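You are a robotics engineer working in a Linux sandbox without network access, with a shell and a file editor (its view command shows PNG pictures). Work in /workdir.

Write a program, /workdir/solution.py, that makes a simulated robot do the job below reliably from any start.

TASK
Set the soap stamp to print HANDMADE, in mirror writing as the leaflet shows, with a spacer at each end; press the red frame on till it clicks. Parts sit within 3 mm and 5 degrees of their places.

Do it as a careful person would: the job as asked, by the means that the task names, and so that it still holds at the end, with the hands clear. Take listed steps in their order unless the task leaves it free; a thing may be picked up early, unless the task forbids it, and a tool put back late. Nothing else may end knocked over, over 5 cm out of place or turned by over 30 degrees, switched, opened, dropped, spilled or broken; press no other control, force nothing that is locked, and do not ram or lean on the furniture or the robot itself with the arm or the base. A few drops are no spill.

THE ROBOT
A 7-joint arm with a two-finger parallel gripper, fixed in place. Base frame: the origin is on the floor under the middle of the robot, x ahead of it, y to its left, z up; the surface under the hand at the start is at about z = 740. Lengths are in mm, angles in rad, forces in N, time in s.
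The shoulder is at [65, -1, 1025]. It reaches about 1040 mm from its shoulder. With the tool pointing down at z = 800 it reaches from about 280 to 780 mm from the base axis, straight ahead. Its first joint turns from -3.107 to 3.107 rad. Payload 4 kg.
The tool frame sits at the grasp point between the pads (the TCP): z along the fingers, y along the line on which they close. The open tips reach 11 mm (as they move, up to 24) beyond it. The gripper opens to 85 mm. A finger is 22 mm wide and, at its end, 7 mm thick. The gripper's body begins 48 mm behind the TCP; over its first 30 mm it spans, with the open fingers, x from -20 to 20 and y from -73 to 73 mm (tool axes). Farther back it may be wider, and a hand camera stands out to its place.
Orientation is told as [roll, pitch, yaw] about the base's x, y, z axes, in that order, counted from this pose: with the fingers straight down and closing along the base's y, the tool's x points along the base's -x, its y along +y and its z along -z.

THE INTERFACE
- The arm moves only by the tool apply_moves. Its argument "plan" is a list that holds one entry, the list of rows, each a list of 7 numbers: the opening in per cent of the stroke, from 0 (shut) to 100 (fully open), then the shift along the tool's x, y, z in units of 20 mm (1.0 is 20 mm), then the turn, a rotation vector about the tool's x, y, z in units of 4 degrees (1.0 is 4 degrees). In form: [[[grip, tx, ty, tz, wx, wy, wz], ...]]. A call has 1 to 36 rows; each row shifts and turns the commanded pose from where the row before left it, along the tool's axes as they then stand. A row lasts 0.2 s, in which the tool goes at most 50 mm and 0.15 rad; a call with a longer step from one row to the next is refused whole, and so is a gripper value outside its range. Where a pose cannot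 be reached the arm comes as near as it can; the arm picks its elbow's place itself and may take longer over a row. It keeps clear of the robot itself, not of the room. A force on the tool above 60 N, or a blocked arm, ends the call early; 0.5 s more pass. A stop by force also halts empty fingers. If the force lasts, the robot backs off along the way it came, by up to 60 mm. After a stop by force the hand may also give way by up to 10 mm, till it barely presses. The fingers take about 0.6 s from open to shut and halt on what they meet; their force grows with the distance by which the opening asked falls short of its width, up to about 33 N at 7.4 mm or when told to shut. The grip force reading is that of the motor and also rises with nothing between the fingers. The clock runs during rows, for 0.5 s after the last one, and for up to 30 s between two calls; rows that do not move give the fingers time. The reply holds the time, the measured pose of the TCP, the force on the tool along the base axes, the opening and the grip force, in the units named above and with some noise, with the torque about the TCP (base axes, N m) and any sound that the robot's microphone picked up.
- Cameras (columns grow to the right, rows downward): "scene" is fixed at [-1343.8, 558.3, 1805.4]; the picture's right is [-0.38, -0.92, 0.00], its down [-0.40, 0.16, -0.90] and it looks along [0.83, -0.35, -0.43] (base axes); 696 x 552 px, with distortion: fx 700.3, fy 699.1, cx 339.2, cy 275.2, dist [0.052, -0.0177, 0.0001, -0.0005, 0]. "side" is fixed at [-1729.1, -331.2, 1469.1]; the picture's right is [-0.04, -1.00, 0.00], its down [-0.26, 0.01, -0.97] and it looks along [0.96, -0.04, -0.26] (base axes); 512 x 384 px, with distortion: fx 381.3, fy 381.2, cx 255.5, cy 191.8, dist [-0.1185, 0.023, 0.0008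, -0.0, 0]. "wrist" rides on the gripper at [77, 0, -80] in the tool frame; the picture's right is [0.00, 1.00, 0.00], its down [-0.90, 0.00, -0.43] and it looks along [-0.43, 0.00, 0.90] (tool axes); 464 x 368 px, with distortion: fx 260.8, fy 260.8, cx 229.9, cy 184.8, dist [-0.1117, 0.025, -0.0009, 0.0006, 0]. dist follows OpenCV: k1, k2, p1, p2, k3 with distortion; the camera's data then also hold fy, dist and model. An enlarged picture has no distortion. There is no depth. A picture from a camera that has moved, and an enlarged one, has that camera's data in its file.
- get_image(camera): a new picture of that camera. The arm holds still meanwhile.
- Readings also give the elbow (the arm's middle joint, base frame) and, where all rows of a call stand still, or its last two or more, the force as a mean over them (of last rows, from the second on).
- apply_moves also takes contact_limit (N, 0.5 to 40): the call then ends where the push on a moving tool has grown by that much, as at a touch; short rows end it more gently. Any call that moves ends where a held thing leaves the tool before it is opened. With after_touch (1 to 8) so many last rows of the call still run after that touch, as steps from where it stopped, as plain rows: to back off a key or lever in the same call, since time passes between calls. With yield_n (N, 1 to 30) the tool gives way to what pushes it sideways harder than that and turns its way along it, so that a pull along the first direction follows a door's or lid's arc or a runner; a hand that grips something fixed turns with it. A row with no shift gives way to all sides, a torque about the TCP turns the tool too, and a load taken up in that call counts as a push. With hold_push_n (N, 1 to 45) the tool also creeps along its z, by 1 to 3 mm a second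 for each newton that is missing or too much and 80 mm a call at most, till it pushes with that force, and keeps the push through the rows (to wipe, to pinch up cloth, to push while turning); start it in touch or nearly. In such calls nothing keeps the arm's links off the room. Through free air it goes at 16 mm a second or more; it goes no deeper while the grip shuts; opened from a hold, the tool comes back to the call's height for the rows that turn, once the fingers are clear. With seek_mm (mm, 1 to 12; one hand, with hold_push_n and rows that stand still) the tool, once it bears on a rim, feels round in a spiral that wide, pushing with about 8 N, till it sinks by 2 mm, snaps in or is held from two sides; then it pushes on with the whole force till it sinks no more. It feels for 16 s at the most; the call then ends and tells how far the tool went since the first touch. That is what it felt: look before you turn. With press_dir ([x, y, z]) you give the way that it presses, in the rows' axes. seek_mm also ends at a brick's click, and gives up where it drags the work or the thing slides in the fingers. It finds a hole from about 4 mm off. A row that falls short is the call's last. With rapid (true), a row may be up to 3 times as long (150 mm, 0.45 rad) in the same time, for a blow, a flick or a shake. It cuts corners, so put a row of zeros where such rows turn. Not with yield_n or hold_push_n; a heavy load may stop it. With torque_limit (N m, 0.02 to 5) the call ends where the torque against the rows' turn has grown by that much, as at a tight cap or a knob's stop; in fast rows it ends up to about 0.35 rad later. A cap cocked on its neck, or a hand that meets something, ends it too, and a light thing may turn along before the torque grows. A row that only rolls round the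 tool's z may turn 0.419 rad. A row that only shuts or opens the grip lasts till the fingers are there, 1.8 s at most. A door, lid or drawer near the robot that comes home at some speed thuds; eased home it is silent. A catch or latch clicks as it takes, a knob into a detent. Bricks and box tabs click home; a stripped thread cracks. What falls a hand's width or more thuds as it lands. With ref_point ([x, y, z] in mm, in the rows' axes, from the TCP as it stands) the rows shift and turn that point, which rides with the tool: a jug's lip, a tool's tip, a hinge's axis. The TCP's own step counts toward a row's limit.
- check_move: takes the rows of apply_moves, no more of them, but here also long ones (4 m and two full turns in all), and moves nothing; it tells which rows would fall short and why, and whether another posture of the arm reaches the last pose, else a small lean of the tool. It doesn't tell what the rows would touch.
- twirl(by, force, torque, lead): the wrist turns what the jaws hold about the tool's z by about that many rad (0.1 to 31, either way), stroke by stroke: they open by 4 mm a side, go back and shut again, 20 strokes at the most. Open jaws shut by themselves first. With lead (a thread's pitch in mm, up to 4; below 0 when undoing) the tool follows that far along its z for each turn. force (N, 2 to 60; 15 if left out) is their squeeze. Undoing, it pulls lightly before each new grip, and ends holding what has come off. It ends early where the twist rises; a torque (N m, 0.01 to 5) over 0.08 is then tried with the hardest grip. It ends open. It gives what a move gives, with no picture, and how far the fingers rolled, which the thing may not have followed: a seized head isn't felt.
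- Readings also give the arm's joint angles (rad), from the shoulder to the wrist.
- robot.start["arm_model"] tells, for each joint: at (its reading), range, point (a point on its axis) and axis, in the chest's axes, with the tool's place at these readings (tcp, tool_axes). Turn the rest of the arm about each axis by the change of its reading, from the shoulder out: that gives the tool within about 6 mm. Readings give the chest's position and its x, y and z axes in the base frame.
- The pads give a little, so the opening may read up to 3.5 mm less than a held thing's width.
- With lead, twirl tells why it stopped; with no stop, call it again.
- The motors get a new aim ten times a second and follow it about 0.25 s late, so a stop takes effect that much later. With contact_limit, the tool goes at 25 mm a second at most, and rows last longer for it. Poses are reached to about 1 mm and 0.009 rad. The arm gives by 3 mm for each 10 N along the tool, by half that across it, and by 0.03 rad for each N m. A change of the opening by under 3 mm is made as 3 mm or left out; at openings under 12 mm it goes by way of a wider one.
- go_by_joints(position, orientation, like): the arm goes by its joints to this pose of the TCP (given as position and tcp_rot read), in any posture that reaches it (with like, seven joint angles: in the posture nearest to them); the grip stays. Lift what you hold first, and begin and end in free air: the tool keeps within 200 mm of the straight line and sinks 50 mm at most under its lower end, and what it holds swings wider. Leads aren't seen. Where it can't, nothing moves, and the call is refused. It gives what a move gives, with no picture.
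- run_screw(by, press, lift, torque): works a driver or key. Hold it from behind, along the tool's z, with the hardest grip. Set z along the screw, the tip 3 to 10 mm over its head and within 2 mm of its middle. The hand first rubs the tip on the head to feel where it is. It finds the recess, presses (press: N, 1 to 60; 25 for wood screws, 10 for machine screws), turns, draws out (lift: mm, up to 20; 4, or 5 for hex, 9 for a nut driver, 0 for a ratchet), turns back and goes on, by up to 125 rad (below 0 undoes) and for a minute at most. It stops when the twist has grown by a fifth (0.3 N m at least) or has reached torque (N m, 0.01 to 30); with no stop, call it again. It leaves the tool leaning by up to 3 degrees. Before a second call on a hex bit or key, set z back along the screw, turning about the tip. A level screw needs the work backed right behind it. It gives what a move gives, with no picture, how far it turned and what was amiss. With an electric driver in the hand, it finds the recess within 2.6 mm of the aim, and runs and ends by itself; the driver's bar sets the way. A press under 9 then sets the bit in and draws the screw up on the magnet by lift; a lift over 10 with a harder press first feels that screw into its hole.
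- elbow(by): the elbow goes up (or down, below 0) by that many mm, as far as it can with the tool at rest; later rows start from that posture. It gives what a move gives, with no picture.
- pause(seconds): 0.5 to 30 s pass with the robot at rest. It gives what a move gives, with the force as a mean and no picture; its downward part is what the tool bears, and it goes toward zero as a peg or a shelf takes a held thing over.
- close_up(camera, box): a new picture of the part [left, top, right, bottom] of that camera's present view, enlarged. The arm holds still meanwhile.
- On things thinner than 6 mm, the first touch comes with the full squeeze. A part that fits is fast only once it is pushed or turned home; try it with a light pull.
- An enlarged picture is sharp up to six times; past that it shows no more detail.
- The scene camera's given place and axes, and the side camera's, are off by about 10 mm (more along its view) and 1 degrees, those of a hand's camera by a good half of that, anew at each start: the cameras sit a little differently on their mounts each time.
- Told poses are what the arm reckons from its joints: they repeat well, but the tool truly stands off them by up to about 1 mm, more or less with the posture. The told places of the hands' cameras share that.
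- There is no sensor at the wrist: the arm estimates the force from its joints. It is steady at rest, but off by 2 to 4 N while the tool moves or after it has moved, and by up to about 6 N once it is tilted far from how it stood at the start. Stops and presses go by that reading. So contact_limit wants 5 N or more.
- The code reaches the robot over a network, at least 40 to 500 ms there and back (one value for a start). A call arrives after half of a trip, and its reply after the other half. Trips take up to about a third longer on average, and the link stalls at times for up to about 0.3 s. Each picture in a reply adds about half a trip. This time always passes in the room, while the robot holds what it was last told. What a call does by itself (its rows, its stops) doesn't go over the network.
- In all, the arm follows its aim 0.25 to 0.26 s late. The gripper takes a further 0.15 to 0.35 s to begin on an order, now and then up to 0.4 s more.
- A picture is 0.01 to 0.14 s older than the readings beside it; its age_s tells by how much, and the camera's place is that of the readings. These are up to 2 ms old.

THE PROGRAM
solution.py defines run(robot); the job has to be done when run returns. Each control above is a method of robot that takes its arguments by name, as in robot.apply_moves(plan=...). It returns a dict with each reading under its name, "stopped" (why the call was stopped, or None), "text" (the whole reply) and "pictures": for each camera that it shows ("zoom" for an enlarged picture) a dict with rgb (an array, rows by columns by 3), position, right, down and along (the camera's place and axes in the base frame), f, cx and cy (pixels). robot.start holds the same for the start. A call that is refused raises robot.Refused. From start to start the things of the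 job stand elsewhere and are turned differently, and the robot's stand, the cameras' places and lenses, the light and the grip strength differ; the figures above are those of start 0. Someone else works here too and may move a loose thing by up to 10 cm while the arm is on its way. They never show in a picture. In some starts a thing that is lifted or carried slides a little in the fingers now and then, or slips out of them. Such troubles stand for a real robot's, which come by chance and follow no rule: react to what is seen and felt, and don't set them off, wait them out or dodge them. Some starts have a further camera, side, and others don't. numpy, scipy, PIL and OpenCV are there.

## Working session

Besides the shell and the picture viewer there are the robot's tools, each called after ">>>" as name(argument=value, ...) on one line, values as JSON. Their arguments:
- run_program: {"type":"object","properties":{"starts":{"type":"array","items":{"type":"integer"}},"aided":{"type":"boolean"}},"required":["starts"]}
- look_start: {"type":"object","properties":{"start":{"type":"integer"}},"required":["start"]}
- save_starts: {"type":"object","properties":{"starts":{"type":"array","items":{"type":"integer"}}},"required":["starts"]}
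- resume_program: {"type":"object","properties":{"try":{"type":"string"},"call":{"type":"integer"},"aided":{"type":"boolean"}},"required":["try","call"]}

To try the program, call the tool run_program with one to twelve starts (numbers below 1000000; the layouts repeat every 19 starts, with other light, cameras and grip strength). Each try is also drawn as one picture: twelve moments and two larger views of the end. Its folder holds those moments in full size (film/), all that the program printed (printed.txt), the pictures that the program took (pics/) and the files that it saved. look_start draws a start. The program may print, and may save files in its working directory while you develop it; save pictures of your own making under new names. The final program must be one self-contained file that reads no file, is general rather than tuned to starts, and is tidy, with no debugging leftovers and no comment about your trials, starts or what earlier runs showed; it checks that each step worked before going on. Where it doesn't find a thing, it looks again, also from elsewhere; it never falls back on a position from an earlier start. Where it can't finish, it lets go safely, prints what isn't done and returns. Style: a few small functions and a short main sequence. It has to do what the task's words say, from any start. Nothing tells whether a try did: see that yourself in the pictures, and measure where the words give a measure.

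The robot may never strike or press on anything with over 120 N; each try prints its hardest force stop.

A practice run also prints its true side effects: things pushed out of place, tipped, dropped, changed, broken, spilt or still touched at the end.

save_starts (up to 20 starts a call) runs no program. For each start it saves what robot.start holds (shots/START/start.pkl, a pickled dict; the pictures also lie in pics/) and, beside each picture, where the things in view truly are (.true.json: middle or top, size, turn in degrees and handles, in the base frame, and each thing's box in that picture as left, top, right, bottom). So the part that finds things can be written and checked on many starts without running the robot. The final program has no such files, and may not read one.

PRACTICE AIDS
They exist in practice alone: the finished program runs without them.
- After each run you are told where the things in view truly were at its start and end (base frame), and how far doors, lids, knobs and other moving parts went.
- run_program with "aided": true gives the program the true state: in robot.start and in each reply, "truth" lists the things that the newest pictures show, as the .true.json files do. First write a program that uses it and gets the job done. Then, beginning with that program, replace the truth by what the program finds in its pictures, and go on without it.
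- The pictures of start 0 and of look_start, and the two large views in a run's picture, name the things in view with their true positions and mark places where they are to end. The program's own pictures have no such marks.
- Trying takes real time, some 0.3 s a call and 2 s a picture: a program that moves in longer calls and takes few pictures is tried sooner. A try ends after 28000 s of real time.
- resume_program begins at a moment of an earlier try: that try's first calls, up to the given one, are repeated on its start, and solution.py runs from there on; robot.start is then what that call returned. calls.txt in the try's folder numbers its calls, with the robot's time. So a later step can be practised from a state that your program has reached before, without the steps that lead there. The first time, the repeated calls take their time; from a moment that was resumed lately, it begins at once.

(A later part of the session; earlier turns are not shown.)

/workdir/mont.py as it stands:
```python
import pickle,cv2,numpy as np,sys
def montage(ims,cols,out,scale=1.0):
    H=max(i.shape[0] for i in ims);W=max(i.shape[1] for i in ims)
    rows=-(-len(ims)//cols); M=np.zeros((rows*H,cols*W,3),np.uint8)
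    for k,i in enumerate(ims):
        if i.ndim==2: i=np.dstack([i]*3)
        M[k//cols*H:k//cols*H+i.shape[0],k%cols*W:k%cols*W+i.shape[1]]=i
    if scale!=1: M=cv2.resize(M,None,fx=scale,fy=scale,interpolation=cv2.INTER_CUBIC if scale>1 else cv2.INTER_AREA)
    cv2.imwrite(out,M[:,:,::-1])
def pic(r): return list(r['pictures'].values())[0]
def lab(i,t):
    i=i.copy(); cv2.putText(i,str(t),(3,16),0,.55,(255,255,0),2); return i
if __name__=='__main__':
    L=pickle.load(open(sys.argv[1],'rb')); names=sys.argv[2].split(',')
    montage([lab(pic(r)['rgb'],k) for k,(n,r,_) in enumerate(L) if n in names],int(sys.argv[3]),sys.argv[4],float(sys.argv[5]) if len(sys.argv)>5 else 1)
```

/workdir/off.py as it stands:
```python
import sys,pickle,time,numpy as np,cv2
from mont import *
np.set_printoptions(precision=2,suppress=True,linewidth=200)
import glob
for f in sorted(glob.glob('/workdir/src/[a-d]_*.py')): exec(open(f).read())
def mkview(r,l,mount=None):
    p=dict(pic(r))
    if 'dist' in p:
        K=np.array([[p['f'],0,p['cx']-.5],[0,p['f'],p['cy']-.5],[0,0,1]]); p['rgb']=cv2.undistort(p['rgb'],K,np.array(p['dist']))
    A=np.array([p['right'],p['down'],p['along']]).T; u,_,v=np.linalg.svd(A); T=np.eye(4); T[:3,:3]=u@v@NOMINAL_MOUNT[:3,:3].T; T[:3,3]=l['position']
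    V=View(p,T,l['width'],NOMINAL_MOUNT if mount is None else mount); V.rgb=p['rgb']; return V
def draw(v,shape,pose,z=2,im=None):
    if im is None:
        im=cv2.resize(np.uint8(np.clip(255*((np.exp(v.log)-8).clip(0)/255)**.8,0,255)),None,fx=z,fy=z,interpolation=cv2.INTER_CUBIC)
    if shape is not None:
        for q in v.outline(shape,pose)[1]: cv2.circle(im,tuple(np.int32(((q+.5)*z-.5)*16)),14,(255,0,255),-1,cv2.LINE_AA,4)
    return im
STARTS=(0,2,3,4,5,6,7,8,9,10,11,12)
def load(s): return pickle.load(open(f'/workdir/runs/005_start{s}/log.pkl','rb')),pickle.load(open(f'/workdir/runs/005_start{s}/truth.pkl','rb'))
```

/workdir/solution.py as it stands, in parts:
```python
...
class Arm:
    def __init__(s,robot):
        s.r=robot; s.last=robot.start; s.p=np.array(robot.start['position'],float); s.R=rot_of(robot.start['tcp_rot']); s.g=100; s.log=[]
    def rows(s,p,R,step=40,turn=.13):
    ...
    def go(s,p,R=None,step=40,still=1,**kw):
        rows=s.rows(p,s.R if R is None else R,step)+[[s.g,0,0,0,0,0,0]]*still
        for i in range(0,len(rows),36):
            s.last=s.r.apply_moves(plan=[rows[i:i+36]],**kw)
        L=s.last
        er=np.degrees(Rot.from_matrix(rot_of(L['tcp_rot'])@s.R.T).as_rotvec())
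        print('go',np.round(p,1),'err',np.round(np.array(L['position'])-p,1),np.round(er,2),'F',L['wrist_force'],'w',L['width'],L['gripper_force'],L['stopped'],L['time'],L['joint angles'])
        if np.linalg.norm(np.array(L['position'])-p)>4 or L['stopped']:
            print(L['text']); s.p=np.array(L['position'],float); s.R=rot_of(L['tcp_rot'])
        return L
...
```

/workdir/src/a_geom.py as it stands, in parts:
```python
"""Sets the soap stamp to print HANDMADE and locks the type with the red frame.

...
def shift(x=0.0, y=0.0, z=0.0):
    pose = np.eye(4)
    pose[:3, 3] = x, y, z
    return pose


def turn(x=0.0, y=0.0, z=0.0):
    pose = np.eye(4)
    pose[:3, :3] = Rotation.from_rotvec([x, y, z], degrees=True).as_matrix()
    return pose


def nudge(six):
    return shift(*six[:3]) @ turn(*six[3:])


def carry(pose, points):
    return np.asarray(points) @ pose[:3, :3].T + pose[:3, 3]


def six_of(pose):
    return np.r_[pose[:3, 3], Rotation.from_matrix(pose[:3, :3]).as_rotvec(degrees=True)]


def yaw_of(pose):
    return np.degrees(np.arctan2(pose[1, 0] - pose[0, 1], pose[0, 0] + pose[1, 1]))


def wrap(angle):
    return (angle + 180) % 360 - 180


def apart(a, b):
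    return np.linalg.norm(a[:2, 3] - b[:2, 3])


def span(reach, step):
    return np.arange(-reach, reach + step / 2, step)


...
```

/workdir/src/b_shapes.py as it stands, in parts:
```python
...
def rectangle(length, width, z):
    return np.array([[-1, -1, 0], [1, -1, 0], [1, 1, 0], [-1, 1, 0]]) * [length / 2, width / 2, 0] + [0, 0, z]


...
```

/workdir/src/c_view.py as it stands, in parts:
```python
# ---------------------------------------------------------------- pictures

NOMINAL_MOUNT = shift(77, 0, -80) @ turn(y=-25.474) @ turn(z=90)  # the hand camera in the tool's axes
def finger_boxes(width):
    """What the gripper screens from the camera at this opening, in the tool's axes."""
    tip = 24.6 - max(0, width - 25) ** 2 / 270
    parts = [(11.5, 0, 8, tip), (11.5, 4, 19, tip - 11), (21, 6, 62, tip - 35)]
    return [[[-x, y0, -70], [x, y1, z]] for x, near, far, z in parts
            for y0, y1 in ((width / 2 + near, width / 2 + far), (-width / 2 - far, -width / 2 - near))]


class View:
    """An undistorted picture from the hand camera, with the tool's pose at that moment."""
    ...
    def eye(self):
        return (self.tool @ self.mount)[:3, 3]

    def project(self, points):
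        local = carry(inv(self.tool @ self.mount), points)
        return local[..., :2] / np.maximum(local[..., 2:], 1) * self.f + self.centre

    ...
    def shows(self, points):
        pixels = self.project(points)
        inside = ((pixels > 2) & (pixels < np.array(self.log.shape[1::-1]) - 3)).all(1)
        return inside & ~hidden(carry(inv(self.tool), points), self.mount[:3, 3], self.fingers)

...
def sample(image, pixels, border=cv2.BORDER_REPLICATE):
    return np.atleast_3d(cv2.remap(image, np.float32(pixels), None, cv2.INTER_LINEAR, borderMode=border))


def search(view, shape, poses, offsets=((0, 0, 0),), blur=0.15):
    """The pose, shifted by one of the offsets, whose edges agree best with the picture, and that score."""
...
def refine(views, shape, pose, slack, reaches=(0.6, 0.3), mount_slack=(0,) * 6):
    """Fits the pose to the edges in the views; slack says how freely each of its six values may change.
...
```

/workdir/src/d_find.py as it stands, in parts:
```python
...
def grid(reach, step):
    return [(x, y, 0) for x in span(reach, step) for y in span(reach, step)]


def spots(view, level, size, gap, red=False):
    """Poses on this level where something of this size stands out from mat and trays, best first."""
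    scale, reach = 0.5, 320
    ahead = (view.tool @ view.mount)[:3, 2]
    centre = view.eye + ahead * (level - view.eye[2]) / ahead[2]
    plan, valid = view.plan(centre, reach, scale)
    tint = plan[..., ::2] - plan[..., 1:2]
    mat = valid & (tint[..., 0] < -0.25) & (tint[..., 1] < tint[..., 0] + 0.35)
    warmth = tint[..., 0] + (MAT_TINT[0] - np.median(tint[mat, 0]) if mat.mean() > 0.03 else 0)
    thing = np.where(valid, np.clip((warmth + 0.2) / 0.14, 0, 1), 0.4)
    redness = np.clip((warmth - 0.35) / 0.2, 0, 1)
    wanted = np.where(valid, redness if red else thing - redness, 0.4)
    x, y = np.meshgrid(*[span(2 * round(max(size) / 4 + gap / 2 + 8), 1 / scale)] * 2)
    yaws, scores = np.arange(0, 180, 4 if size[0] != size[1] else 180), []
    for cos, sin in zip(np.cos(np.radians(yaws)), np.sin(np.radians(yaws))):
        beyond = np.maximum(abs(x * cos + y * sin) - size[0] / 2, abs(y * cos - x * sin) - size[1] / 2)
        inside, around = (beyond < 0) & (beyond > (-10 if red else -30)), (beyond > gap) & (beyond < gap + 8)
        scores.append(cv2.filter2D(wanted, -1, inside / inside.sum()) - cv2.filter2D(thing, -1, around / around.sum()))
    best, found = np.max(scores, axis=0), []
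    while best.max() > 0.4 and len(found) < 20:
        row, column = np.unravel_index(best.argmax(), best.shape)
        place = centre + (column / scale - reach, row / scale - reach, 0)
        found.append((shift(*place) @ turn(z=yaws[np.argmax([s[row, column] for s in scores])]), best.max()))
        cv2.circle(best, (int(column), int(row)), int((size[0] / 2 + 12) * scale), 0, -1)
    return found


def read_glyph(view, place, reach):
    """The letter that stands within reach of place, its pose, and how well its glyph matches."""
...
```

View /workdir/v/a.png

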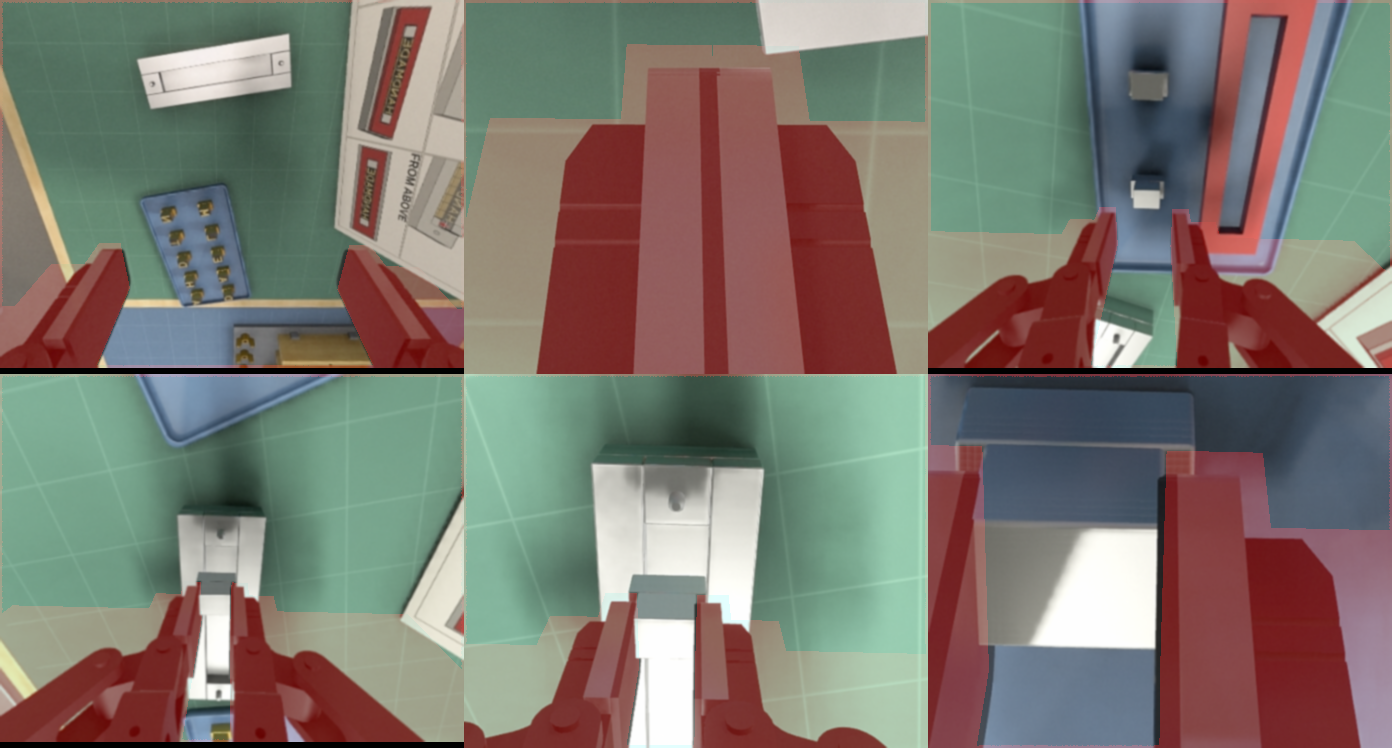

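```bash
cd /workdir/src && python3 - <<'E'
s=open('d_find.py').read()
s=s.replace("np.clip((warmth - 0.35) / 0.2, 0, 1)","np.clip((warmth - 0.25) / 0.2, 0, 1)")
open('d_find.py','w').write(s)
s=open('c_view.py').read()
s=s.replace("parts = [(11.5, 0, 8, tip), (11.5, 4, 19, tip - 11), (21, 6, 62, tip - 35)]","parts = [(11, 0, 7.5, tip - 1), (11, 4, 17, tip - 12), (12, 10, 30, tip - 38), (19, 6, 65, tip - 60)]")
open('c_view.py','w').write(s)
E
cat > e_hand.py <<'E'
# ---------------------------------------------------------------- the hand

class Stuck(Exception):
    """A step that cannot be done."""


class Hand:
    """The arm with its gripper and camera."""

    REACH, WRIST = 722, 309.5  # shoulder to wrist at most, wrist to grasp point

    def __init__(self, robot):
        self.robot, self.reading = robot, robot.start
        joints = robot.start["arm_model"]["point"]
        self.shoulder = np.add(robot.start["chest position"], (*joints[0][:2], joints[1][2]))
        self.aim, self.opening, self.mount = self.pose, 85.0, NOMINAL_MOUNT
        self.clicks = 0

    @property
    def pose(self):
        pose = shift(*self.reading["position"])
        pose[:3, :3] = Rotation.from_euler("xyz", self.reading["tcp_rot"]).as_matrix()
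        return pose @ FLIP

    def holds(self, width):
        return abs(self.reading["width"] - width) < 2.5

    def bearing(self, pose):
        x, y = pose[:2, 3] - self.shoulder[:2]
        return np.degrees(np.arctan2(y, x))

    def within_reach(self, goal):
        """The goal, leant about the fingertips as little as the arm's length demands."""
        sideways = abs(np.sin(np.radians(yaw_of(goal @ FLIP) - self.bearing(goal)))) > 0.5
        for angle in sorted(span(20, 0.5), key=abs):
            leant = goal @ shift(z=20) @ (turn(x=angle) if sideways else turn(y=angle)) @ shift(z=-20)
            if np.linalg.norm(carry(leant, (0, 0, -self.WRIST)) - self.shoulder) < self.REACH:
                return leant
        return goal

    def path_to(self, goal, step):
        """Poses along the straight line to goal, turning the way round that the last joint allows."""
        yaws = np.array([yaw_of(pose @ FLIP) for pose in (self.aim, goal)])
        bearings = np.array([self.bearing(pose) for pose in (self.aim, goal)])
        now = np.degrees(self.reading["joint angles"][-1]) - 180
        now += wrap(yaws[0] - bearings[0] - now)
        then = now + wrap(yaws[1] - bearings[1] - now)
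        then += 360 if then < -368 else -360 if then > 8 else 0
        a, b = (np.r_[pose[:3, 3], six_of(turn(z=-yaw) @ pose @ FLIP)[3:5], yaw]
                for pose, yaw in zip((self.aim, goal), bearings + (now, then)))
        count = int(np.ceil(max(np.linalg.norm(b[:3] - a[:3]) / step, abs(b - a)[3:].sum() / 8, 1)))
        return [shift(*p[:3]) @ turn(z=p[5]) @ turn(*p[3:5]) @ FLIP for p in np.linspace(a, b, count + 1)[1:]]

    def send(self, poses, **options):
        steps = [six_of(inv(a) @ b) / (20, 20, 20, 4, 4, 4) for a, b in zip([self.aim] + poses, poses)]
        rows = [[self.opening / 0.85, *map(float, step)] for step in steps]
        self.reading, self.aim = self.robot.apply_moves(plan=[rows], **options), poses[-1]
        self.clicks += "click" in self.reading["text"]

    def go(self, goal, step=40, touch=None):
        """Moves in a straight line, with touch only till it feels that force.  Tells whether it got there."""
        path = self.path_to(goal, step) + [goal]
        for first in range(0, len(path), 36):
            poses = [self.aim] + path[first:first + 36]
            self.send(poses[1:], **({"contact_limit": touch} if touch else {}))
            miss = six_of(inv(self.aim) @ self.pose)
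            if self.reading["stopped"] or abs(miss).max() > 4:
                nearest = min(poses, key=lambda pose: np.linalg.norm(six_of(inv(pose) @ self.pose)))
                miss = six_of(inv(nearest) @ self.pose)
                self.aim = self.pose if abs(miss[3:]).max() > 1 else nearest @ shift(*miss[:3])
                return False
        if not touch:
            self.aim = self.aim @ nudge(miss * (0.3, 0.3, 0.3, 0.15, 0.15, 0.15))
        return True

    def rise(self, height, step=15):
        self.go(self.within_reach(shift(z=height) @ self.aim), step)

    def travel(self, goal):
        """Goes to a pose in free air."""
        return self.go(self.within_reach(goal))

    def grip(self, opening):
        self.opening = opening
        self.send([self.aim] * 3)

    def look(self, point=None, size=None):
        """A view of everything, or one enlarged to show size mm around a point."""
        frame = self.robot.start["pictures"]["wrist"]
        whole = np.array(frame["rgb"].shape[1::-1])
        middle, half = whole / 2, whole / 2
        if point is not None:
            local = carry(inv(self.pose @ self.mount), point)
            ray = local[:2] / max(local[2], 1)
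            half = half * np.clip(size * frame["f"] / max(local[2], 1) / whole[1], 1 / 6, 1)
            middle = np.clip(ray * frame["f"] + (frame["cx"], frame["cy"]), half, whole - half)
        corners = [int(round(c)) for c in (*(middle - half), *(middle + half))]
        picture = self.robot.close_up(camera="wrist", box=corners)["pictures"]["zoom"]
        axes = np.transpose([picture["right"], picture["down"], picture["along"]])
        tool = self.pose
        tool[:3, :3] = Rotation.from_matrix(axes @ NOMINAL_MOUNT[:3, :3].T).as_matrix()
        return View(picture, tool, self.reading["width"], self.mount)


E
cat > f_job.py <<'E'
# ---------------------------------------------------------------- looking for the parts

STAMP_HEIGHT, SLOT_DEPTH, TRAY_FLOOR = 24, 10, 4
SYMMETRIC = ("H", "N", "spacer", "frame", "stamp")
LEVEL = (2, 2, 2, 0, 0, 3)  # slack for a part that stands flat


class Bench:
    """What is known of the things on the table."""

    def __init__(self):
        self.stamp = shift(400, 400, 740 + STAMP_HEIGHT)
        self.loose = []  # (name, pose) of the blocks seen outside the stamp

    @property
    def table(self):
        return self.stamp[2, 3] - STAMP_HEIGHT


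def facing(hand, name, pose):
    """A part that looks the same both ways round is taken as it reads from the robot's side."""
    if name in SYMMETRIC and abs(wrap(yaw_of(pose) - hand.bearing(pose) + 100)) > 90:
        return pose @ turn(z=180)
    return pose


def sweep(hand, bench, near):
    """Wide views of the table from one place after another, beginning near a pose."""
    rings = [(540, 260, range(15, 91, 15)), (440, 230, range(0, 106, 21)), (600, 290, range(8, 110, 17))]
    for radius, height, bearings in rings:
        for bearing in sorted(bearings, key=lambda b: abs(b - hand.bearing(near))):
            station = shift(*hand.shoulder[:2], bench.table + height) @ turn(z=bearing) @ shift(x=radius)
            hand.travel(station @ turn(z=-90) @ FLIP)
            yield hand.look()


def settle(views, name, pose, reach, swing, slack=LEVEL):
    """Fits a part that stands flat within reach (mm) and swing (degrees) of a pose.  Returns pose and score."""
    shape, large = SHAPES[name], name in ("stamp", "frame")
    step = 1.5 if large else 0.7
    for offsets, turns in ((grid(reach, step), span(swing, 1 if large else 4)), (grid(step, step / 3), span(1, 1))):
        pose, _ = search(views[-1], shape, [pose @ turn(z=t) for t in turns], offsets, blur=offsets[1][1] / 2 - offsets[0][1] / 2)
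    pose, _ = refine(views, shape, pose, slack, (1.5, 0.8) if large else (0.6, 0.3))
    return pose, search(views[-1], shape, [pose])[1]


def find_bar(hand, bench, name, near):
    """Searches the table for the stamp or the frame."""
    level, size, lift, least = ((bench.table + STAMP_HEIGHT, (160, 52), 0, 0.6) if name == "stamp" else
                                (bench.table + TRAY_FLOOR + 9, (156, 40), 9, 0.4))
    for view in sweep(hand, bench, near):
        for place, score in spots(view, level, size, 5, red=name == "frame")[:2]:
            if score > least and view.shows(carry(place, rectangle(*size, 0))).all():
                pose, score = settle([hand.look(place[:3, 3], 200)], name, place @ shift(z=-lift), 6, 4, (3, 3, 0, 0, 0, 3))
                if score > 0.5:
                    return facing(hand, name, pose)
    raise Stuck(f"the {name} was not found")


def identify(view, place, reach):
    """Name and pose of the block that stands within reach of a place, or None."""
    letter, pose, likeness = read_glyph(view, place, reach)
    if likeness > 0.6:
        pose, score = settle([view], letter, pose, 0.7, 4, (2, 2, 0, 0, 0, 3))
        return (letter, pose) if score > 0.4 else None
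    pose, score = settle([view], "spacer", place, reach, 90, (2, 2, 0, 0, 0, 3))
    top = sample(view.log, view.project(carry(pose, [np.add(grid(4, 1), (0, 0, 22))]))).mean((0, 1))
    return ("spacer", pose) if score > 0.45 and abs(top[0] - top[2]) < 0.3 else None


def find_block(hand, bench, name, near):
    """Where a loose block of this name was seen; searches the table if none is known."""
    views = sweep(hand, bench, near)
    while not any(known == name for known, _ in bench.loose):
        view = next(views, None)
        if view is None:
            raise Stuck(f"no loose {name} was found")
        for place, score in spots(view, bench.table + 22, (13, 13), 10):
            place[2, 3] = bench.table + TRAY_FLOOR
            in_stamp = (abs(carry(inv(bench.stamp), place[:3, 3])[:2]) < (82, 28)).all()
            steep = np.linalg.norm(view.eye[:2] - place[:2, 3]) < 0.65 * (view.eye[2] - bench.table)
            if score > 0.68 and steep and not in_stamp and all(apart(place, p) > 14 for _, p in bench.loose):
                found = identify(hand.look(place[:3, 3] + (0, 0, 20), 70), place, 9)
                bench.loose += [found] if found else []
    index = min((i for i, (known, _) in enumerate(bench.loose) if known == name),
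                key=lambda i: apart(bench.loose[i][1], near))
    return facing(hand, name, bench.loose.pop(index)[1])


def calibrate(hand, bench):
    """Finds the stamp, and from views of it all round, where the camera truly sits on the hand."""
    stations = [(-60, 190, -70, 0), (-60, 70, 0, 0), (-90, 130, 0, 20), (-90, 130, 0, -20), (-150, 70, 0, 0),
                (-240, 70, 0, 0), (-240, 190, -70, 0), (-270, 150, 70, 0), (-90, 150, 70, 0)]
    for _ in range(4):
        stamp, views = find_bar(hand, bench, "stamp", bench.stamp), []
        for yaw, height, aside, pitch in stations:
            above = shift(*stamp[:3, 3]) @ turn(z=hand.bearing(stamp) + yaw)
            hand.travel(above @ turn(y=pitch) @ shift(aside, 0, height) @ FLIP)
            views.append(hand.look(stamp[:3, 3], 200))
        stamp, _ = refine(views, SHAPES["stamp"], stamp, (20, 20, 2, 0, 0, 10), (14, 8, 4, 2, 1, 0.8), (8, 8, 8, 2, 2, 2))
        if min(search(view, SHAPES["stamp"], [stamp])[1] for view in views) > 0.5:
            hand.mount, bench.stamp = views[0].mount, stamp
            return
    raise Stuck("the stamp could not be measured")


# ---------------------------------------------------------------- handling

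BLOCK_GRIP = shift(6, 0, 36.8) @ FLIP  # the pads end at the face that goes against the row
FRAME_GRIP = shift(0, 0, 25.5) @ FLIP


def grip_for(name):
    """The tool's pose on a part, and the part's width between the pads."""
    return (FRAME_GRIP, 40) if name == "frame" else (BLOCK_GRIP, 15)


def pick(hand, bench, name, pose):
    """Takes a close look at a part and lifts it.  Tells whether the hand has it."""
    grip, width = grip_for(name)
    size, views = (190, []) if name == "frame" else (50, [])
    hand.opening = width + 11
    for offset in (shift(35, 0, 85), shift(0, 0, 38)):
        hand.travel(pose @ offset @ grip)
        views.append(hand.look(carry(pose, (0, 0, 12)), size))
        seen, score = settle(views, name, pose, 7, 8, LEVEL if len(views) > 1 else (2, 2, 0, 0, 0, 3))
        if score < 0.45 or (len(views) > 1 and apart(seen, pose) > 4):
            return False
        pose = seen
    if name in GLYPH_STROKES and read_glyph(views[0], pose, 2)[0] != name:
        return False
    if hand.go(hand.within_reach(pose @ grip), step=6, touch=10):
        hand.grip(0)
        if not hand.holds(width):
            hand.grip(width + 11)
    hand.rise(bench.stamp[2, 3] + 22 - pose[2, 3])
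    return hand.holds(width)


def in_hand(hand, name):
    """The pose of the held part in the tool's axes, or None if it is not there."""
    grip, width = grip_for(name)
    if not hand.holds(width):
        return None
    nominal = hand.pose @ inv(grip)
    view = hand.look(carry(nominal, (-35, 0, 5) if name == "frame" else (0, 0, 12)), 110 if name == "frame" else 40)
    pivot = view.tool @ inv(grip) @ shift(z=grip[2, 3] - 20)
    poses = [pivot @ turn(y=pitch) @ shift(z=20 - grip[2, 3]) for pitch in span(18, 2)]
    offsets = [pivot[:3, :3] @ (x, y, z) for x in span(5, 0.5) for y in span(0.6, 0.6) for z in span(5, 0.7) - 2]
    pose, _ = search(view, SHAPES[name], poses, offsets, blur=0.25)
    pose, _ = refine([view], SHAPES[name], pose, (2, 1, 2, 0.3, 3, 0.7))
    return inv(view.tool) @ pose if search(view, SHAPES[name], [pose])[1] > 0.35 else None


def check_stamp(hand, bench):
    """Measures the stamp anew from where the hand is, or searches for it.  Tells whether it had stayed put."""
    before = bench.stamp
    pose, score = settle([hand.look(carry(before, (-35, 0, 0)), 130)], "stamp", before, 3, 2, (2, 2, 0, 0, 0, 1))
    if score < 0.5:
        hand.rise(80)
        pose = find_bar(hand, bench, "stamp", before)
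        pose = pose @ turn(z=180 * (abs(wrap(yaw_of(pose) - yaw_of(before))) > 90))
    bench.stamp = pose
    return score >= 0.5 and apart(pose, before) < 2


def line_up(hand, bench, name, lookout):
    """Holds the part at a pose over the stamp and measures both.  Returns the part's pose in the tool, or None."""
    for _ in range(5):
        hand.travel(bench.stamp @ lookout @ grip_for(name)[0])
        held = in_hand(hand, name)
        if held is None or check_stamp(hand, bench):
            return held
    raise Stuck("the stamp does not stay put")


def height_of(hand, bench, held):
    """How far the held part's underside is above the stamp's top."""
    return (inv(bench.stamp) @ hand.pose @ held)[2, 3]


def insert(hand, bench, name, along, lead):
    """Lowers the held block into the slot, clear of the row by lead, slides it home and lets go."""
    for aside in (0, 0, 0.4, -0.4, 0.8, -0.8, 1.2, -1.2):
        held = line_up(hand, bench, name, shift(along + lead, 0, 22))
        if held is None:
            return False

        def tool_at(x, y, z):
            return bench.stamp @ shift(x, y, z) @ inv(held)

        hand.go(tool_at(along + lead, aside, 17))
        hand.go(tool_at(along + lead, aside, 3), step=4, touch=7)
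        hand.go(tool_at(along + lead, aside, -SLOT_DEPTH), step=1.2, touch=7)
        if height_of(hand, bench, held) < 2.5 - SLOT_DEPTH:
            hand.go(tool_at(along, 0, -SLOT_DEPTH), step=1, touch=10)
            hand.grip(22)
            hand.rise(32, step=8)
            return True
        hand.rise(22 - height_of(hand, bench, held))
    raise Stuck(f"the {name} does not go into the slot")


def set_block(hand, bench, name, along, lead):
    near = bench.stamp
    for _ in range(8):
        near = find_block(hand, bench, name, near)
        if pick(hand, bench, name, near) and insert(hand, bench, name, along, lead):
            return
        hand.rise(60)
        hand.grip(85)
    raise Stuck(f"the {name} could not be set")


def fit_frame(hand, bench):
    near = bench.stamp @ shift(0, 0, 0)
    for _ in range(6):
        hand.opening = 85
        near = find_bar(hand, bench, "frame", near)
        if not pick(hand, bench, "frame", near):
            continue
        held = line_up(hand, bench, "frame", shift(35, 0, 24))
        if held is None:
            continue
        hand.go(bench.stamp @ shift(z=20) @ inv(held))
        hand.go(bench.stamp @ shift(z=-1) @ inv(held), step=1.5, touch=7)
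        note("frame height", height_of(hand, bench, held), hand.reading["text"])
        hand.go(bench.stamp @ shift(z=-8) @ inv(held), step=1, touch=20)
        note("frame height", height_of(hand, bench, held), hand.reading["text"])
        hand.grip(51)
        hand.rise(60)
        return


# ---------------------------------------------------------------- the job

ROW = ["spacer", *reversed("HANDMADE"), "spacer"]
PLACES = [(-54.6 + 11.85 * k, 1.7) for k in range(9)] + [(53.4, 0)]  # along the slot, and the lead on the way down


def run(robot):
    hand, bench = Hand(robot), Bench()
    try:
        calibrate(hand, bench)
        for name, (along, lead) in zip(ROW, PLACES):
            set_block(hand, bench, name, along, lead)
        fit_frame(hand, bench)
    except Stuck as why:
        print("Not done:", why)
    hand.rise(60)
E
cat > z_debug.py <<'E'


# ================= DEBUG =================
import pickle as _pk, time as _tm, traceback as _tb
np.set_printoptions(precision=2, suppress=True, linewidth=250)
_LOG = open("dbg.txt", "w"); _REC = []; _N = [0]; _H = []
def note(*a):
    print(f"[{_N[0]}]", *a, file=_LOG, flush=True)
def _s(x):
    if isinstance(x, np.ndarray) and x.shape == (4, 4): return str(six_of(x))
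    if isinstance(x, (tuple, list)) and len(x) < 5: return "(" + " ".join(_s(y) for y in x) + ")"
    if isinstance(x, (float, np.floating)): return "%.2f" % x
    if isinstance(x, View): return "v%d" % x.id
    if isinstance(x, (Hand, Bench)): return ""
    return str(x)
def _wrap(name):
    f = globals()[name]
    def g(*a, **k):
        if name in _ENTER: note(">", name, *map(_s, a))
        r = f(*a, **k)
        note("<", name, *map(_s, a[:3]), "=", _s(r))
        if name == "settle": _REC.append(("fit", a[0][-1].id, a[1], r[0], r[1], a[0][-1].mount))
        if name == "in_hand" and r is not None:
            v = _H[-1]; _REC.append(("fit", v.id, a[1], v.tool @ r, search(v, SHAPES[a[1]], [v.tool @ r])[1], v.mount))
            note("HELD", a[1], six_of(grip_for(a[1])[0] @ r), "%.2f" % _REC[-1][4])
        if name == "calibrate": note("MOUNT", six_of(inv(NOMINAL_MOUNT) @ a[0].mount), _s(a[1].stamp))
        return r
    globals()[name] = g
_ENTER = ("pick", "insert", "find_block", "find_bar")
for _n in "calibrate find_bar find_block identify read_glyph settle pick in_hand check_stamp insert height_of stand_up put_down press_frame seated".split():
    if _n in globals(): _wrap(_n)
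_send, _vinit = Hand.send, View.__init__
def _send2(self, poses, **o):
    before = self.aim
    _send(self, poses, **o); _N[0] += 1; r = self.reading
    extra = [l for l in r["text"].split("\n") if l.split(":")[0] not in ("time", "position", "tcp_rot", "wrist_force", "wrist_torque", "width", "gripper_force", "joint angles", "elbow", "chest position", "chest axes", "joints allow a turn about the tool's z of")]
    note("  move", len(poses), o.get("contact_limit", ""), np.array(r["position"]), "miss", six_of(inv(self.aim) @ self.pose), "F", r["wrist_force"], "w", r["width"], "t", r["time"], "q3,7", r["joint angles"][2], r["joint angles"][6], *(["EXTRA", r["stopped"], extra] if extra or r["stopped"] else []))
    _REC.append(("move", _N[0], before, poses, o, self.pose, {k: v for k, v in r.items() if k not in ("pictures",)}))
def _vinit2(self, picture, tool, width, mount):
    _vinit(self, picture, tool, width, mount); _N[0] += 1; self.id = _N[0]; _H[:] = [self]
    _REC.append(("view", self.id, picture, tool, width, mount))
Hand.send, View.__init__ = _send2, _vinit2
_run = run
def run(robot):
    try:
        _run(robot)
    except Exception:
        note(_tb.format_exc()); print(_tb.format_exc()[-600:])
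    finally:
        _pk.dump(_REC, open("rec.pkl", "wb"))
E
cat > ../build.sh <<'E'
#!/bin/sh
cd /workdir
if [ "$1" = final ]; then cat src/[a-y]_*.py > solution.py; else cat src/[a-z]_*.py > solution.py; fi
python3 -m py_compile solution.py && wc -l solution.py
E
chmod +x ../build.sh; ../build.sh
```

```text
712 solution.py
```

>>> run_program(starts=[1], aided=true)

```text
start 1: the program ran to its end; ended at 333 s after 265 calls; force stops 0; side effects: type spacer0 is still touched; picture: runs/006_start1/film.png
truly, at the start (base frame, mm): steel stamp block middle [518.0, 280.0, 755.0], turned 123.0 degrees; letter e block middle [696.0, 129.0, 756.0], turned -49.0 degrees; letter d block middle [655.0, 94.0, 756.0], turned -49.0 degrees; letter a block middle [710.0, 30.0, 756.0], turned -49.0 degrees; letter m block middle [641.0, 193.0, 756.0], turned -49.0 degrees; letter d block middle [751.0, 65.0, 756.0], turned -49.0 degrees; letter n block middle [600.0, 157.0, 756.0], turned -49.0 degrees; letter a block middle [723.0, 97.0, 756.0], turned -49.0 degrees; letter h block middle [682.0, 62.0, 756.0], turned -49.0 degrees; blank spacer middle [341.0, 457.0, 755.0], turned -34.0 degrees; blank spacer middle [391.0, 424.0, 755.0], turned -34.0 degrees; red keeper frame middle [396.0, 487.0, 749.0], turned -34.0 degrees; letter t block middle [628.0, 126.0, 756.0], turned -49.0 degrees; letter l block middle [669.0, 161.0, 756.0], turned -49.0 degrees; type tray middle [675.0, 111.0, 745.0], turned -49.0 degrees; frame tray middle [382.0, 466.0, 745.0], turned -34.0 degrees
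truly, at the end (base frame, mm): steel stamp block middle [518.0, 280.0, 755.0], turned 123.0 degrees; letter e block middle [495.0, 316.0, 766.0], turned -57.0 degrees; letter d block middle [501.0, 306.0, 766.0], turned -57.0 degrees; letter a block middle [533.0, 256.0, 766.0], turned -57.0 degrees; letter m block middle [514.0, 287.0, 766.0], turned -57.0 degrees; letter d block middle [520.0, 277.0, 766.0], turned -57.0 degrees; letter n block middle [527.0, 267.0, 766.0], turned -57.0 degrees; letter a block middle [507.0, 296.0, 766.0], turned -57.0 degrees; letter h block middle [546.0, 237.0, 766.0], turned -57.0 degrees; blank spacer middle [547.0, 235.0, 859.0], turned -57.0 degrees; blank spacer middle [488.0, 326.0, 765.0], turned -57.0 degrees; red keeper frame middle [396.0, 487.0, 749.0], turned -34.0 degrees; letter t block middle [628.0, 126.0, 756.0], turned -49.0 degrees; letter l block middle [669.0, 161.0, 756.0], turned -49.0 degrees; type tray middle [675.0, 111.0, 745.0], turned -49.0 degrees; frame tray middle [382.0, 466.0, 745.0], turned -34.0 degrees
Not done: the stamp does not stay put
```

```bash
cd /workdir && cat > ov.py <<'E'
from off import *
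def rec(d):
    R=pickle.load(open(f'/workdir/runs/{d}/rec.pkl','rb')); V={}
    for r in R:
        if r[0]=='view': V[r[1]]=r
    return R,V
def getview(V,i,mount=None):
    _,_,p,tool,w,m=V[i]; v=View(p,tool,w,m if mount is None else mount); v.id=i; return v
if __name__=='__main__':
    R,V=rec(sys.argv[1]); ids=[int(x) for x in sys.argv[2].split(',')]; ims=[]
    for i in ids:
        F=[r for r in R if r[0]=='fit' and r[1]==i]; v=getview(V,i)
        im=draw(v,None,None,1)
        if F: im=draw(v,SHAPES[F[-1][2]],F[-1][3],1,im)
        ims.append(lab(im,f'{i}'+(f' {F[-1][2]} {F[-1][4]:.2f}' if F else '')))
    montage(ims,min(4,len(ims)),'v/a.png')
E
grep -v "  move" runs/006_start1/dbg.txt | cut -c1-190 | grep -v "^\[[0-9]*\] >" | grep -v "in_hand\|read_glyph" | head -150
```

```text
[3] < settle (v3) stamp [509.54 279.19 764.     0.     0.   124.  ] = ([507.59 281.84 764.     0.     0.   122.14] 0.83)
[3] < find_bar   stamp = [507.59 281.84 764.     0.     0.   -57.86]
[21] < calibrate   = None
[21] MOUNT [ 6.58  2.42 -4.1  -0.26  0.06 -0.92] [517.75 280.28 764.48   0.     0.   -57.02]
[24] < settle (v24) N [600.22 157.92 744.48   0.     0.   -48.  ] = ([600.07 157.79 744.48   0.     0.   -49.08] 0.82)
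[24] < identify v24 [595.72 161.67 744.48   0.     0.     0.  ] 9 = (N [600.07 157.79 744.48   0.     0.   -49.08])
[25] < settle (v25) M [640.97 192.92 744.48   0.     0.   -48.  ] = ([640.87 192.89 744.48   0.     0.   -48.  ] 0.82)
[25] < identify v25 [639.72 197.67 744.48   0.     0.     0.  ] 9 = (M [640.87 192.89 744.48   0.     0.   -48.  ])
[28] < settle (v28) spacer [390.2  421.79 744.48   0.     0.     0.  ] = ([390.75 423.68 744.48   0.     0.   -33.3 ] 0.65)
[28] < identify v28 [390.2  421.79 744.48   0.     0.     0.  ] 9 = (spacer [390.75 423.68 744.48   0.     0.   -33.3 ])
[28] < find_block   spacer = [390.75 423.68 744.48   0.     0.   -33.3 ]
[30] < settle (v30) spacer [390.75 423.68 744.48   0.     0.   -33.3 ] = ([390.79 424.13 744.48   0.     0.   -33.13] 0.69)
[32] < settle (v30 v32) spacer [390.79 424.13 744.48   0.     0.   -33.13] = ([391.18 424.15 742.72   0.     0.   -33.58] 0.83)
[35] < pick   spacer = True
[37] HELD spacer [ 1.13  0.12 -0.96  0.13 -0.17 -0.3 ] 0.88
[38] < settle (v38) stamp [517.75 280.28 764.48   0.     0.   -57.02] = ([518.25 280.54 764.48   0.     0.   -57.  ] 0.92)
[38] < check_stamp   = True
[41] < height_of   [  4.87   0.12  37.76  -0.47 179.83  -0.2 ] = -10.02
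[44] < insert   spacer = True
[51] < settle (v51) D [655.19  93.32 744.48   0.     0.   -48.  ] = ([655.11  93.27 744.48   0.     0.   -49.5 ] 0.84)
[51] < identify v51 [652.69  94.57 744.48   0.     0.     0.  ] 9 = (D [655.11  93.27 744.48   0.     0.   -49.5 ])
[52] < settle (v52) L [668.69 160.07 744.48   0.     0.   -48.  ] = ([668.71 160.02 744.48   0.     0.   -48.66] 0.79)
[52] < identify v52 [664.69 158.57 744.48   0.     0.     0.  ] 9 = (L [668.71 160.02 744.48   0.     0.   -48.66])
[53] < settle (v53) E [695.94 128.32 744.48   0.     0.   -48.  ] = ([696.01 128.33 744.48   0.     0.   -48.92] 0.81)
[53] < identify v53 [692.69 128.57 744.48   0.     0.     0.  ] 9 = (E [696.01 128.33 744.48   0.     0.   -48.92])
[54] < settle (v54) H [682.69  61.57 744.48   0.     0.   -48.  ] = ([682.52  61.59 744.48   0.     0.   -49.66] 0.82)
[54] < identify v54 [678.69  62.57 744.48   0.     0.     0.  ] 9 = (H [682.52  61.59 744.48   0.     0.   -49.66])
[55] < settle (v55) A [723.19  96.82 744.48   0.     0.   -48.  ] = ([723.15  96.81 744.48   0.     0.   -48.52] 0.83)
[55] < identify v55 [718.69  96.57 744.48   0.     0.     0.  ] 9 = (A [723.15  96.81 744.48   0.     0.   -48.52])
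[56] < settle (v56) L [623.44 126.07 744.48   0.     0.   -48.  ] = ([625.01 127.27 744.48   0.     0.   -55.58] 0.42)
[56] < identify v56 [628.69 126.57 744.48   0.     0.     0.  ] 9 = (L [625.01 127.27 744.48   0.     0.   -55.58])
[56] < find_block   E = [696.01 128.33 744.48   0.     0.   -48.92]
[58] < settle (v58) E [696.01 128.33 744.48   0.     0.   -48.92] = ([696.   128.61 744.48   0.     0.   -48.93] 0.78)
[60] < settle (v58 v60) E [696.   128.61 744.48   0.     0.   -48.93] = ([696.56 128.78 743.23   0.     0.   -49.55] 0.91)
[63] < pick   E = True
[65] HELD E [ 0.47  0.08 -0.31  0.14 -1.04 -0.06] 0.89
[66] < settle (v66) stamp [518.25 280.54 764.48   0.     0.   -57.  ] = ([517.74 280.74 764.48   0.     0.   -57.11] 0.92)
[66] < check_stamp   = True
[69] < height_of   [  5.53   0.08  37.11  -0.1  178.96  -0.21] = -10.31
[72] < insert   E = True
[72] < find_block   D = [655.11  93.27 744.48   0.     0.   -49.5 ]
[74] < settle (v74) D [655.11  93.27 744.48   0.     0.   -49.5 ] = ([655.22  93.32 744.48   0.     0.   -48.51] 0.79)
[76] < settle (v74 v76) D [655.22  93.32 744.48   0.     0.   -48.51] = ([655.48  93.26 743.36   0.     0.   -49.13] 0.91)
[79] < pick   D = True
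[81] HELD D [ 1.28  0.   -0.71  0.02 -0.56 -0.27] 0.78
[82] < settle (v82) stamp [517.74 280.74 764.48   0.     0.   -57.11] = ([517.78 280.44 764.48   0.     0.   -57.07] 0.92)
[82] < check_stamp   = True
[85] < height_of   [  4.72   0.    37.51  -0.42 179.44  -0.03] = -9.84
[88] < insert   D = True
[88] < find_block   A = [723.15  96.81 744.48   0.     0.   -48.52]
[90] < settle (v90) A [723.15  96.81 744.48   0.     0.   -48.52] = ([723.32  96.75 744.48   0.     0.   -48.87] 0.76)
[92] < settle (v90 v92) A [723.32  96.75 744.48   0.     0.   -48.87] = ([723.69  96.63 742.85   0.     0.   -49.21] 0.88)
[95] < pick   A = True
[97] HELD A [ 0.74  0.07 -0.25  0.41 -0.57  0.01] 0.87
[98] < settle (v98) stamp [517.78 280.44 764.48   0.     0.   -57.07] = ([517.41 280.52 764.48   0.     0.   -57.12] 0.92)
[98] < check_stamp   = True
[101] < height_of   [  5.26   0.07  37.05   0.02 179.43  -0.64] = -9.89
[104] < insert   A = True
[104] < find_block   M = [640.87 192.89 744.48   0.     0.   -48.  ]
[106] < settle (v106) M [640.87 192.89 744.48   0.     0.   -48.  ] = ([641.52 192.33 744.48   0.     0.   -49.09] 0.80)
[108] < settle (v106 v108) M [641.52 192.33 744.48   0.     0.   -49.09] = ([641.79 192.19 742.94   0.     0.   -49.16] 0.89)
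[111] < pick   M = True
[113] HELD M [ 0.69  0.   -2.55 -0.11 -1.89 -0.17] 0.85
[114] < settle (v114) stamp [517.41 280.52 764.48   0.     0.   -57.12] = ([518.04 280.52 764.48   0.     0.   -57.07] 0.91)
[114] < check_stamp   = True
[117] < height_of   [  5.31   0.    39.35  -0.27 178.11   0.17] = -9.86
[120] < insert   M = True
[129] < settle (v129) spacer [340.81 454.92 744.48   0.     0.     0.  ] = ([339.91 457.16 744.48   0.     0.   -33.69] 0.77)
[129] < identify v129 [340.81 454.92 744.48   0.     0.     0.  ] 9 = (spacer [339.91 457.16 744.48   0.     0.   -33.69])
[140] < settle (v140) A [708.24  29.62 744.48   0.     0.   -48.  ] = ([708.39  29.7  744.48   0.     0.   -48.32] 0.81)
[140] < identify v140 [702.24  29.87 744.48   0.     0.     0.  ] 9 = (A [708.39  29.7  744.48   0.     0.   -48.32])
[153] < settle (v153) D [750.1   65.3  744.48   0.     0.   -48.  ] = ([750.02  65.42 744.48   0.     0.   -48.62] 0.83)
[153] < identify v153 [745.6   65.3  744.48   0.     0.     0.  ] 9 = (D [750.02  65.42 744.48   0.     0.   -48.62])
[153] < find_block   D = [750.02  65.42 744.48   0.     0.   -48.62]
[155] < settle (v155) D [750.02  65.42 744.48   0.     0.   -48.62] = ([751.04  64.87 744.48   0.     0.   -49.25] 0.83)
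[157] < settle (v155 v157) D [751.04  64.87 744.48   0.     0.   -49.25] = ([751.46  64.73 742.34   0.     0.   -49.34] 0.91)
[160] < pick   D = True
[161] < insert   D = False
[166] < settle (v166) D [661.7  133.66 744.48   0.     0.   -56.  ] = ([661.62 133.68 744.48   0.     0.   -55.33] 0.79)
[166] < identify v166 [661.95 131.41 744.48   0.     0.     0.  ] 9 = (D [661.62 133.68 744.48   0.     0.   -55.33])
[166] < find_block   D = [661.62 133.68 744.48   0.     0.   -55.33]
[168] < settle (v168) D [661.62 133.68 744.48   0.     0.   -55.33] = ([662.49 133.66 744.48   0.     0.   -54.82] 0.79)
[170] < settle (v168 v170) D [662.49 133.66 744.48   0.     0.   -54.82] = ([662.78 133.55 743.2    0.     0.   -55.46] 0.89)
[173] < pick   D = True
[175] HELD D [ 0.06  0.07 -1.89  0.07 -1.44 -0.  ] 0.82
[176] < settle (v176) stamp [518.04 280.52 764.48   0.     0.   -57.07] = ([518.08 280.16 764.48   0.     0.   -57.07] 0.91)
[176] < check_stamp   = True
[179] < height_of   [  5.94   0.07  38.69  -0.   178.56  -0.1 ] = -10.22
[182] < insert   D = True
[182] < find_block   N = [600.07 157.79 744.48   0.     0.   -49.08]
[184] < settle (v184) N [600.07 157.79 744.48   0.     0.   -49.08] = ([600.53 157.13 744.48   0.     0.   -48.96] 0.80)
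[186] < settle (v184 v186) N [600.53 157.13 744.48   0.     0.   -48.96] = ([600.74 156.78 742.35   0.     0.   -48.98] 0.91)
[189] < pick   N = True
[191] HELD N [ 0.31  0.02  0.38  0.11 -0.43 -0.3 ] 0.84
[192] < settle (v192) stamp [518.08 280.16 764.48   0.     0.   -57.07] = ([518.23 279.89 764.48   0.     0.   -57.04] 0.91)
[192] < check_stamp   = True
[195] < height_of   [  5.69   0.02  36.42  -0.47 179.57  -0.17] = -10.46
[198] < insert   N = True
[198] < find_block   A = [708.39  29.7  744.48   0.     0.   -48.32]
[200] < settle (v200) A [708.39  29.7  744.48   0.     0.   -48.32] = ([709.88  29.48 744.48   0.     0.   -48.99] 0.80)
[202] < settle (v200 v202) A [709.88  29.48 744.48   0.     0.   -48.99] = ([710.29  29.51 743.18   0.     0.   -49.18] 0.89)
[205] < pick   A = True
[207] HELD A [ 1.13 -0.2  -2.42  0.56  0.05 -0.29] 0.85
[208] < settle (v208) stamp [518.23 279.89 764.48   0.     0.   -57.04] = ([518.04 280.5  764.48   0.     0.   -57.05] 0.91)
[208] < check_stamp   = True
[211] < height_of   [   4.87   -0.2    39.22    0.46 -179.95    0.87] = -10.29
[214] < insert   A = True
[214] < find_block   H = [682.52  61.59 744.48   0.     0.   -49.66]
[216] < settle (v216) H [682.52  61.59 744.48   0.     0.   -49.66] = ([682.61  61.43 744.48   0.     0.   -49.14] 0.82)
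[218] < settle (v216 v218) H [682.61  61.43 744.48   0.     0.   -49.14] = ([682.88  61.34 743.16   0.     0.   -49.27] 0.91)
[221] < pick   H = True
[223] HELD H [ 0.59  0.07 -0.61  0.2  -0.66 -0.06] 0.83
[224] < settle (v224) stamp [518.04 280.5  764.48   0.     0.   -57.05] = ([519.39 278.12 764.48   0.     0.   -57.06] 0.91)
[224] < check_stamp   = False
[226] HELD H [ 0.54  0.1  -0.54  0.26 -0.67 -0.01] 0.84
[227] < settle (v227) stamp [519.39 278.12 764.48   0.     0.   -57.06] = ([521.44 275.17 764.48   0.     0.   -57.03] 0.91)
[227] < check_stamp   = False
[229] HELD H [ 0.65  0.04 -0.67  0.14 -0.71 -0.17] 0.81
[230] < settle (v230) stamp [521.44 275.17 764.48   0.     0.   -57.03] = ([523.73 271.27 764.48   0.     0.   -57.01] 0.91)
[230] < check_stamp   = False
[232] HELD H [ 0.65  0.03 -0.66  0.11 -0.73 -0.16] 0.84
[233] < settle (v233) stamp [523.73 271.27 764.48   0.     0.   -57.01] = ([526.   268.07 764.48   0.     0.   -57.01] 0.92)
[233] < check_stamp   = False
[235] HELD H [ 0.57  0.04 -0.58  0.12 -0.66 -0.07] 0.83
[236] < settle (v236) stamp [526.   268.07 764.48   0.     0.   -57.01] = ([525.36 269.29 764.48   0.     0.   -57.03] 0.85)
[236] < check_stamp   = True
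[239] < height_of   [  5.43   0.04  37.38  -0.11 179.34  -0.19] = -10.29
[242] < insert   H = True
[242] < find_block   spacer = [339.91 457.16 744.48   0.     0.   -33.69]
[244] < settle (v244) spacer [339.91 457.16 744.48   0.     0.   -33.69] = ([340.87 457.42 744.48   0.     0.   -33.31] 0.75)
[246] < settle (v244 v246) spacer [340.87 457.42 744.48   0.     0.   -33.31] = ([341.23 457.3  742.52   0.     0.   -33.42] 0.85)
[249] < pick   spacer = True
[251] HELD spacer [ 2.54 -0.39 -2.3  -0.01  0.05  0.52] 0.85
[252] < settle (v252) stamp [525.36 269.29 764.48   0.     0.   -57.03] = ([523.64 271.65 764.48   0.     0.   -56.99] 0.73)
[252] < check_stamp   = False
[254] HELD spacer [ 2.48 -0.38 -2.22 -0.01  0.05  0.48] 0.86
[255] < settle (v255) stamp [523.64 271.65 764.48   0.     0.   -56.99] = ([522.5  273.69 764.48   0.     0.   -57.01] 0.77)
[255] < check_stamp   = False
[257] HELD spacer [ 2.52 -0.39 -2.28 -0.01  0.11  0.49] 0.85
[258] < settle (v258) stamp [522.5  273.69 764.48   0.     0.   -57.01] = ([519.89 277.12 764.48   0.     0.   -57.04] 0.79)
[258] < check_stamp   = False
[260] HELD spacer [ 2.46 -0.37 -2.25  0.03  0.15  0.52] 0.87
[261] < settle (v261) stamp [519.89 277.12 764.48   0.     0.   -57.04] = ([518.46 279.63 764.48   0.     0.   -57.02] 0.84)
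[261] < check_stamp   = False
[263] HELD spacer [ 2.16 -0.29 -1.93  0.22  0.33  0.17] 0.83
[264] < settle (v264) stamp [518.46 279.63 764.48   0.     0.   -57.02] = ([516.69 282.42 764.48   0.     0.   -57.02] 0.81)
[264] < check_stamp   = False
```

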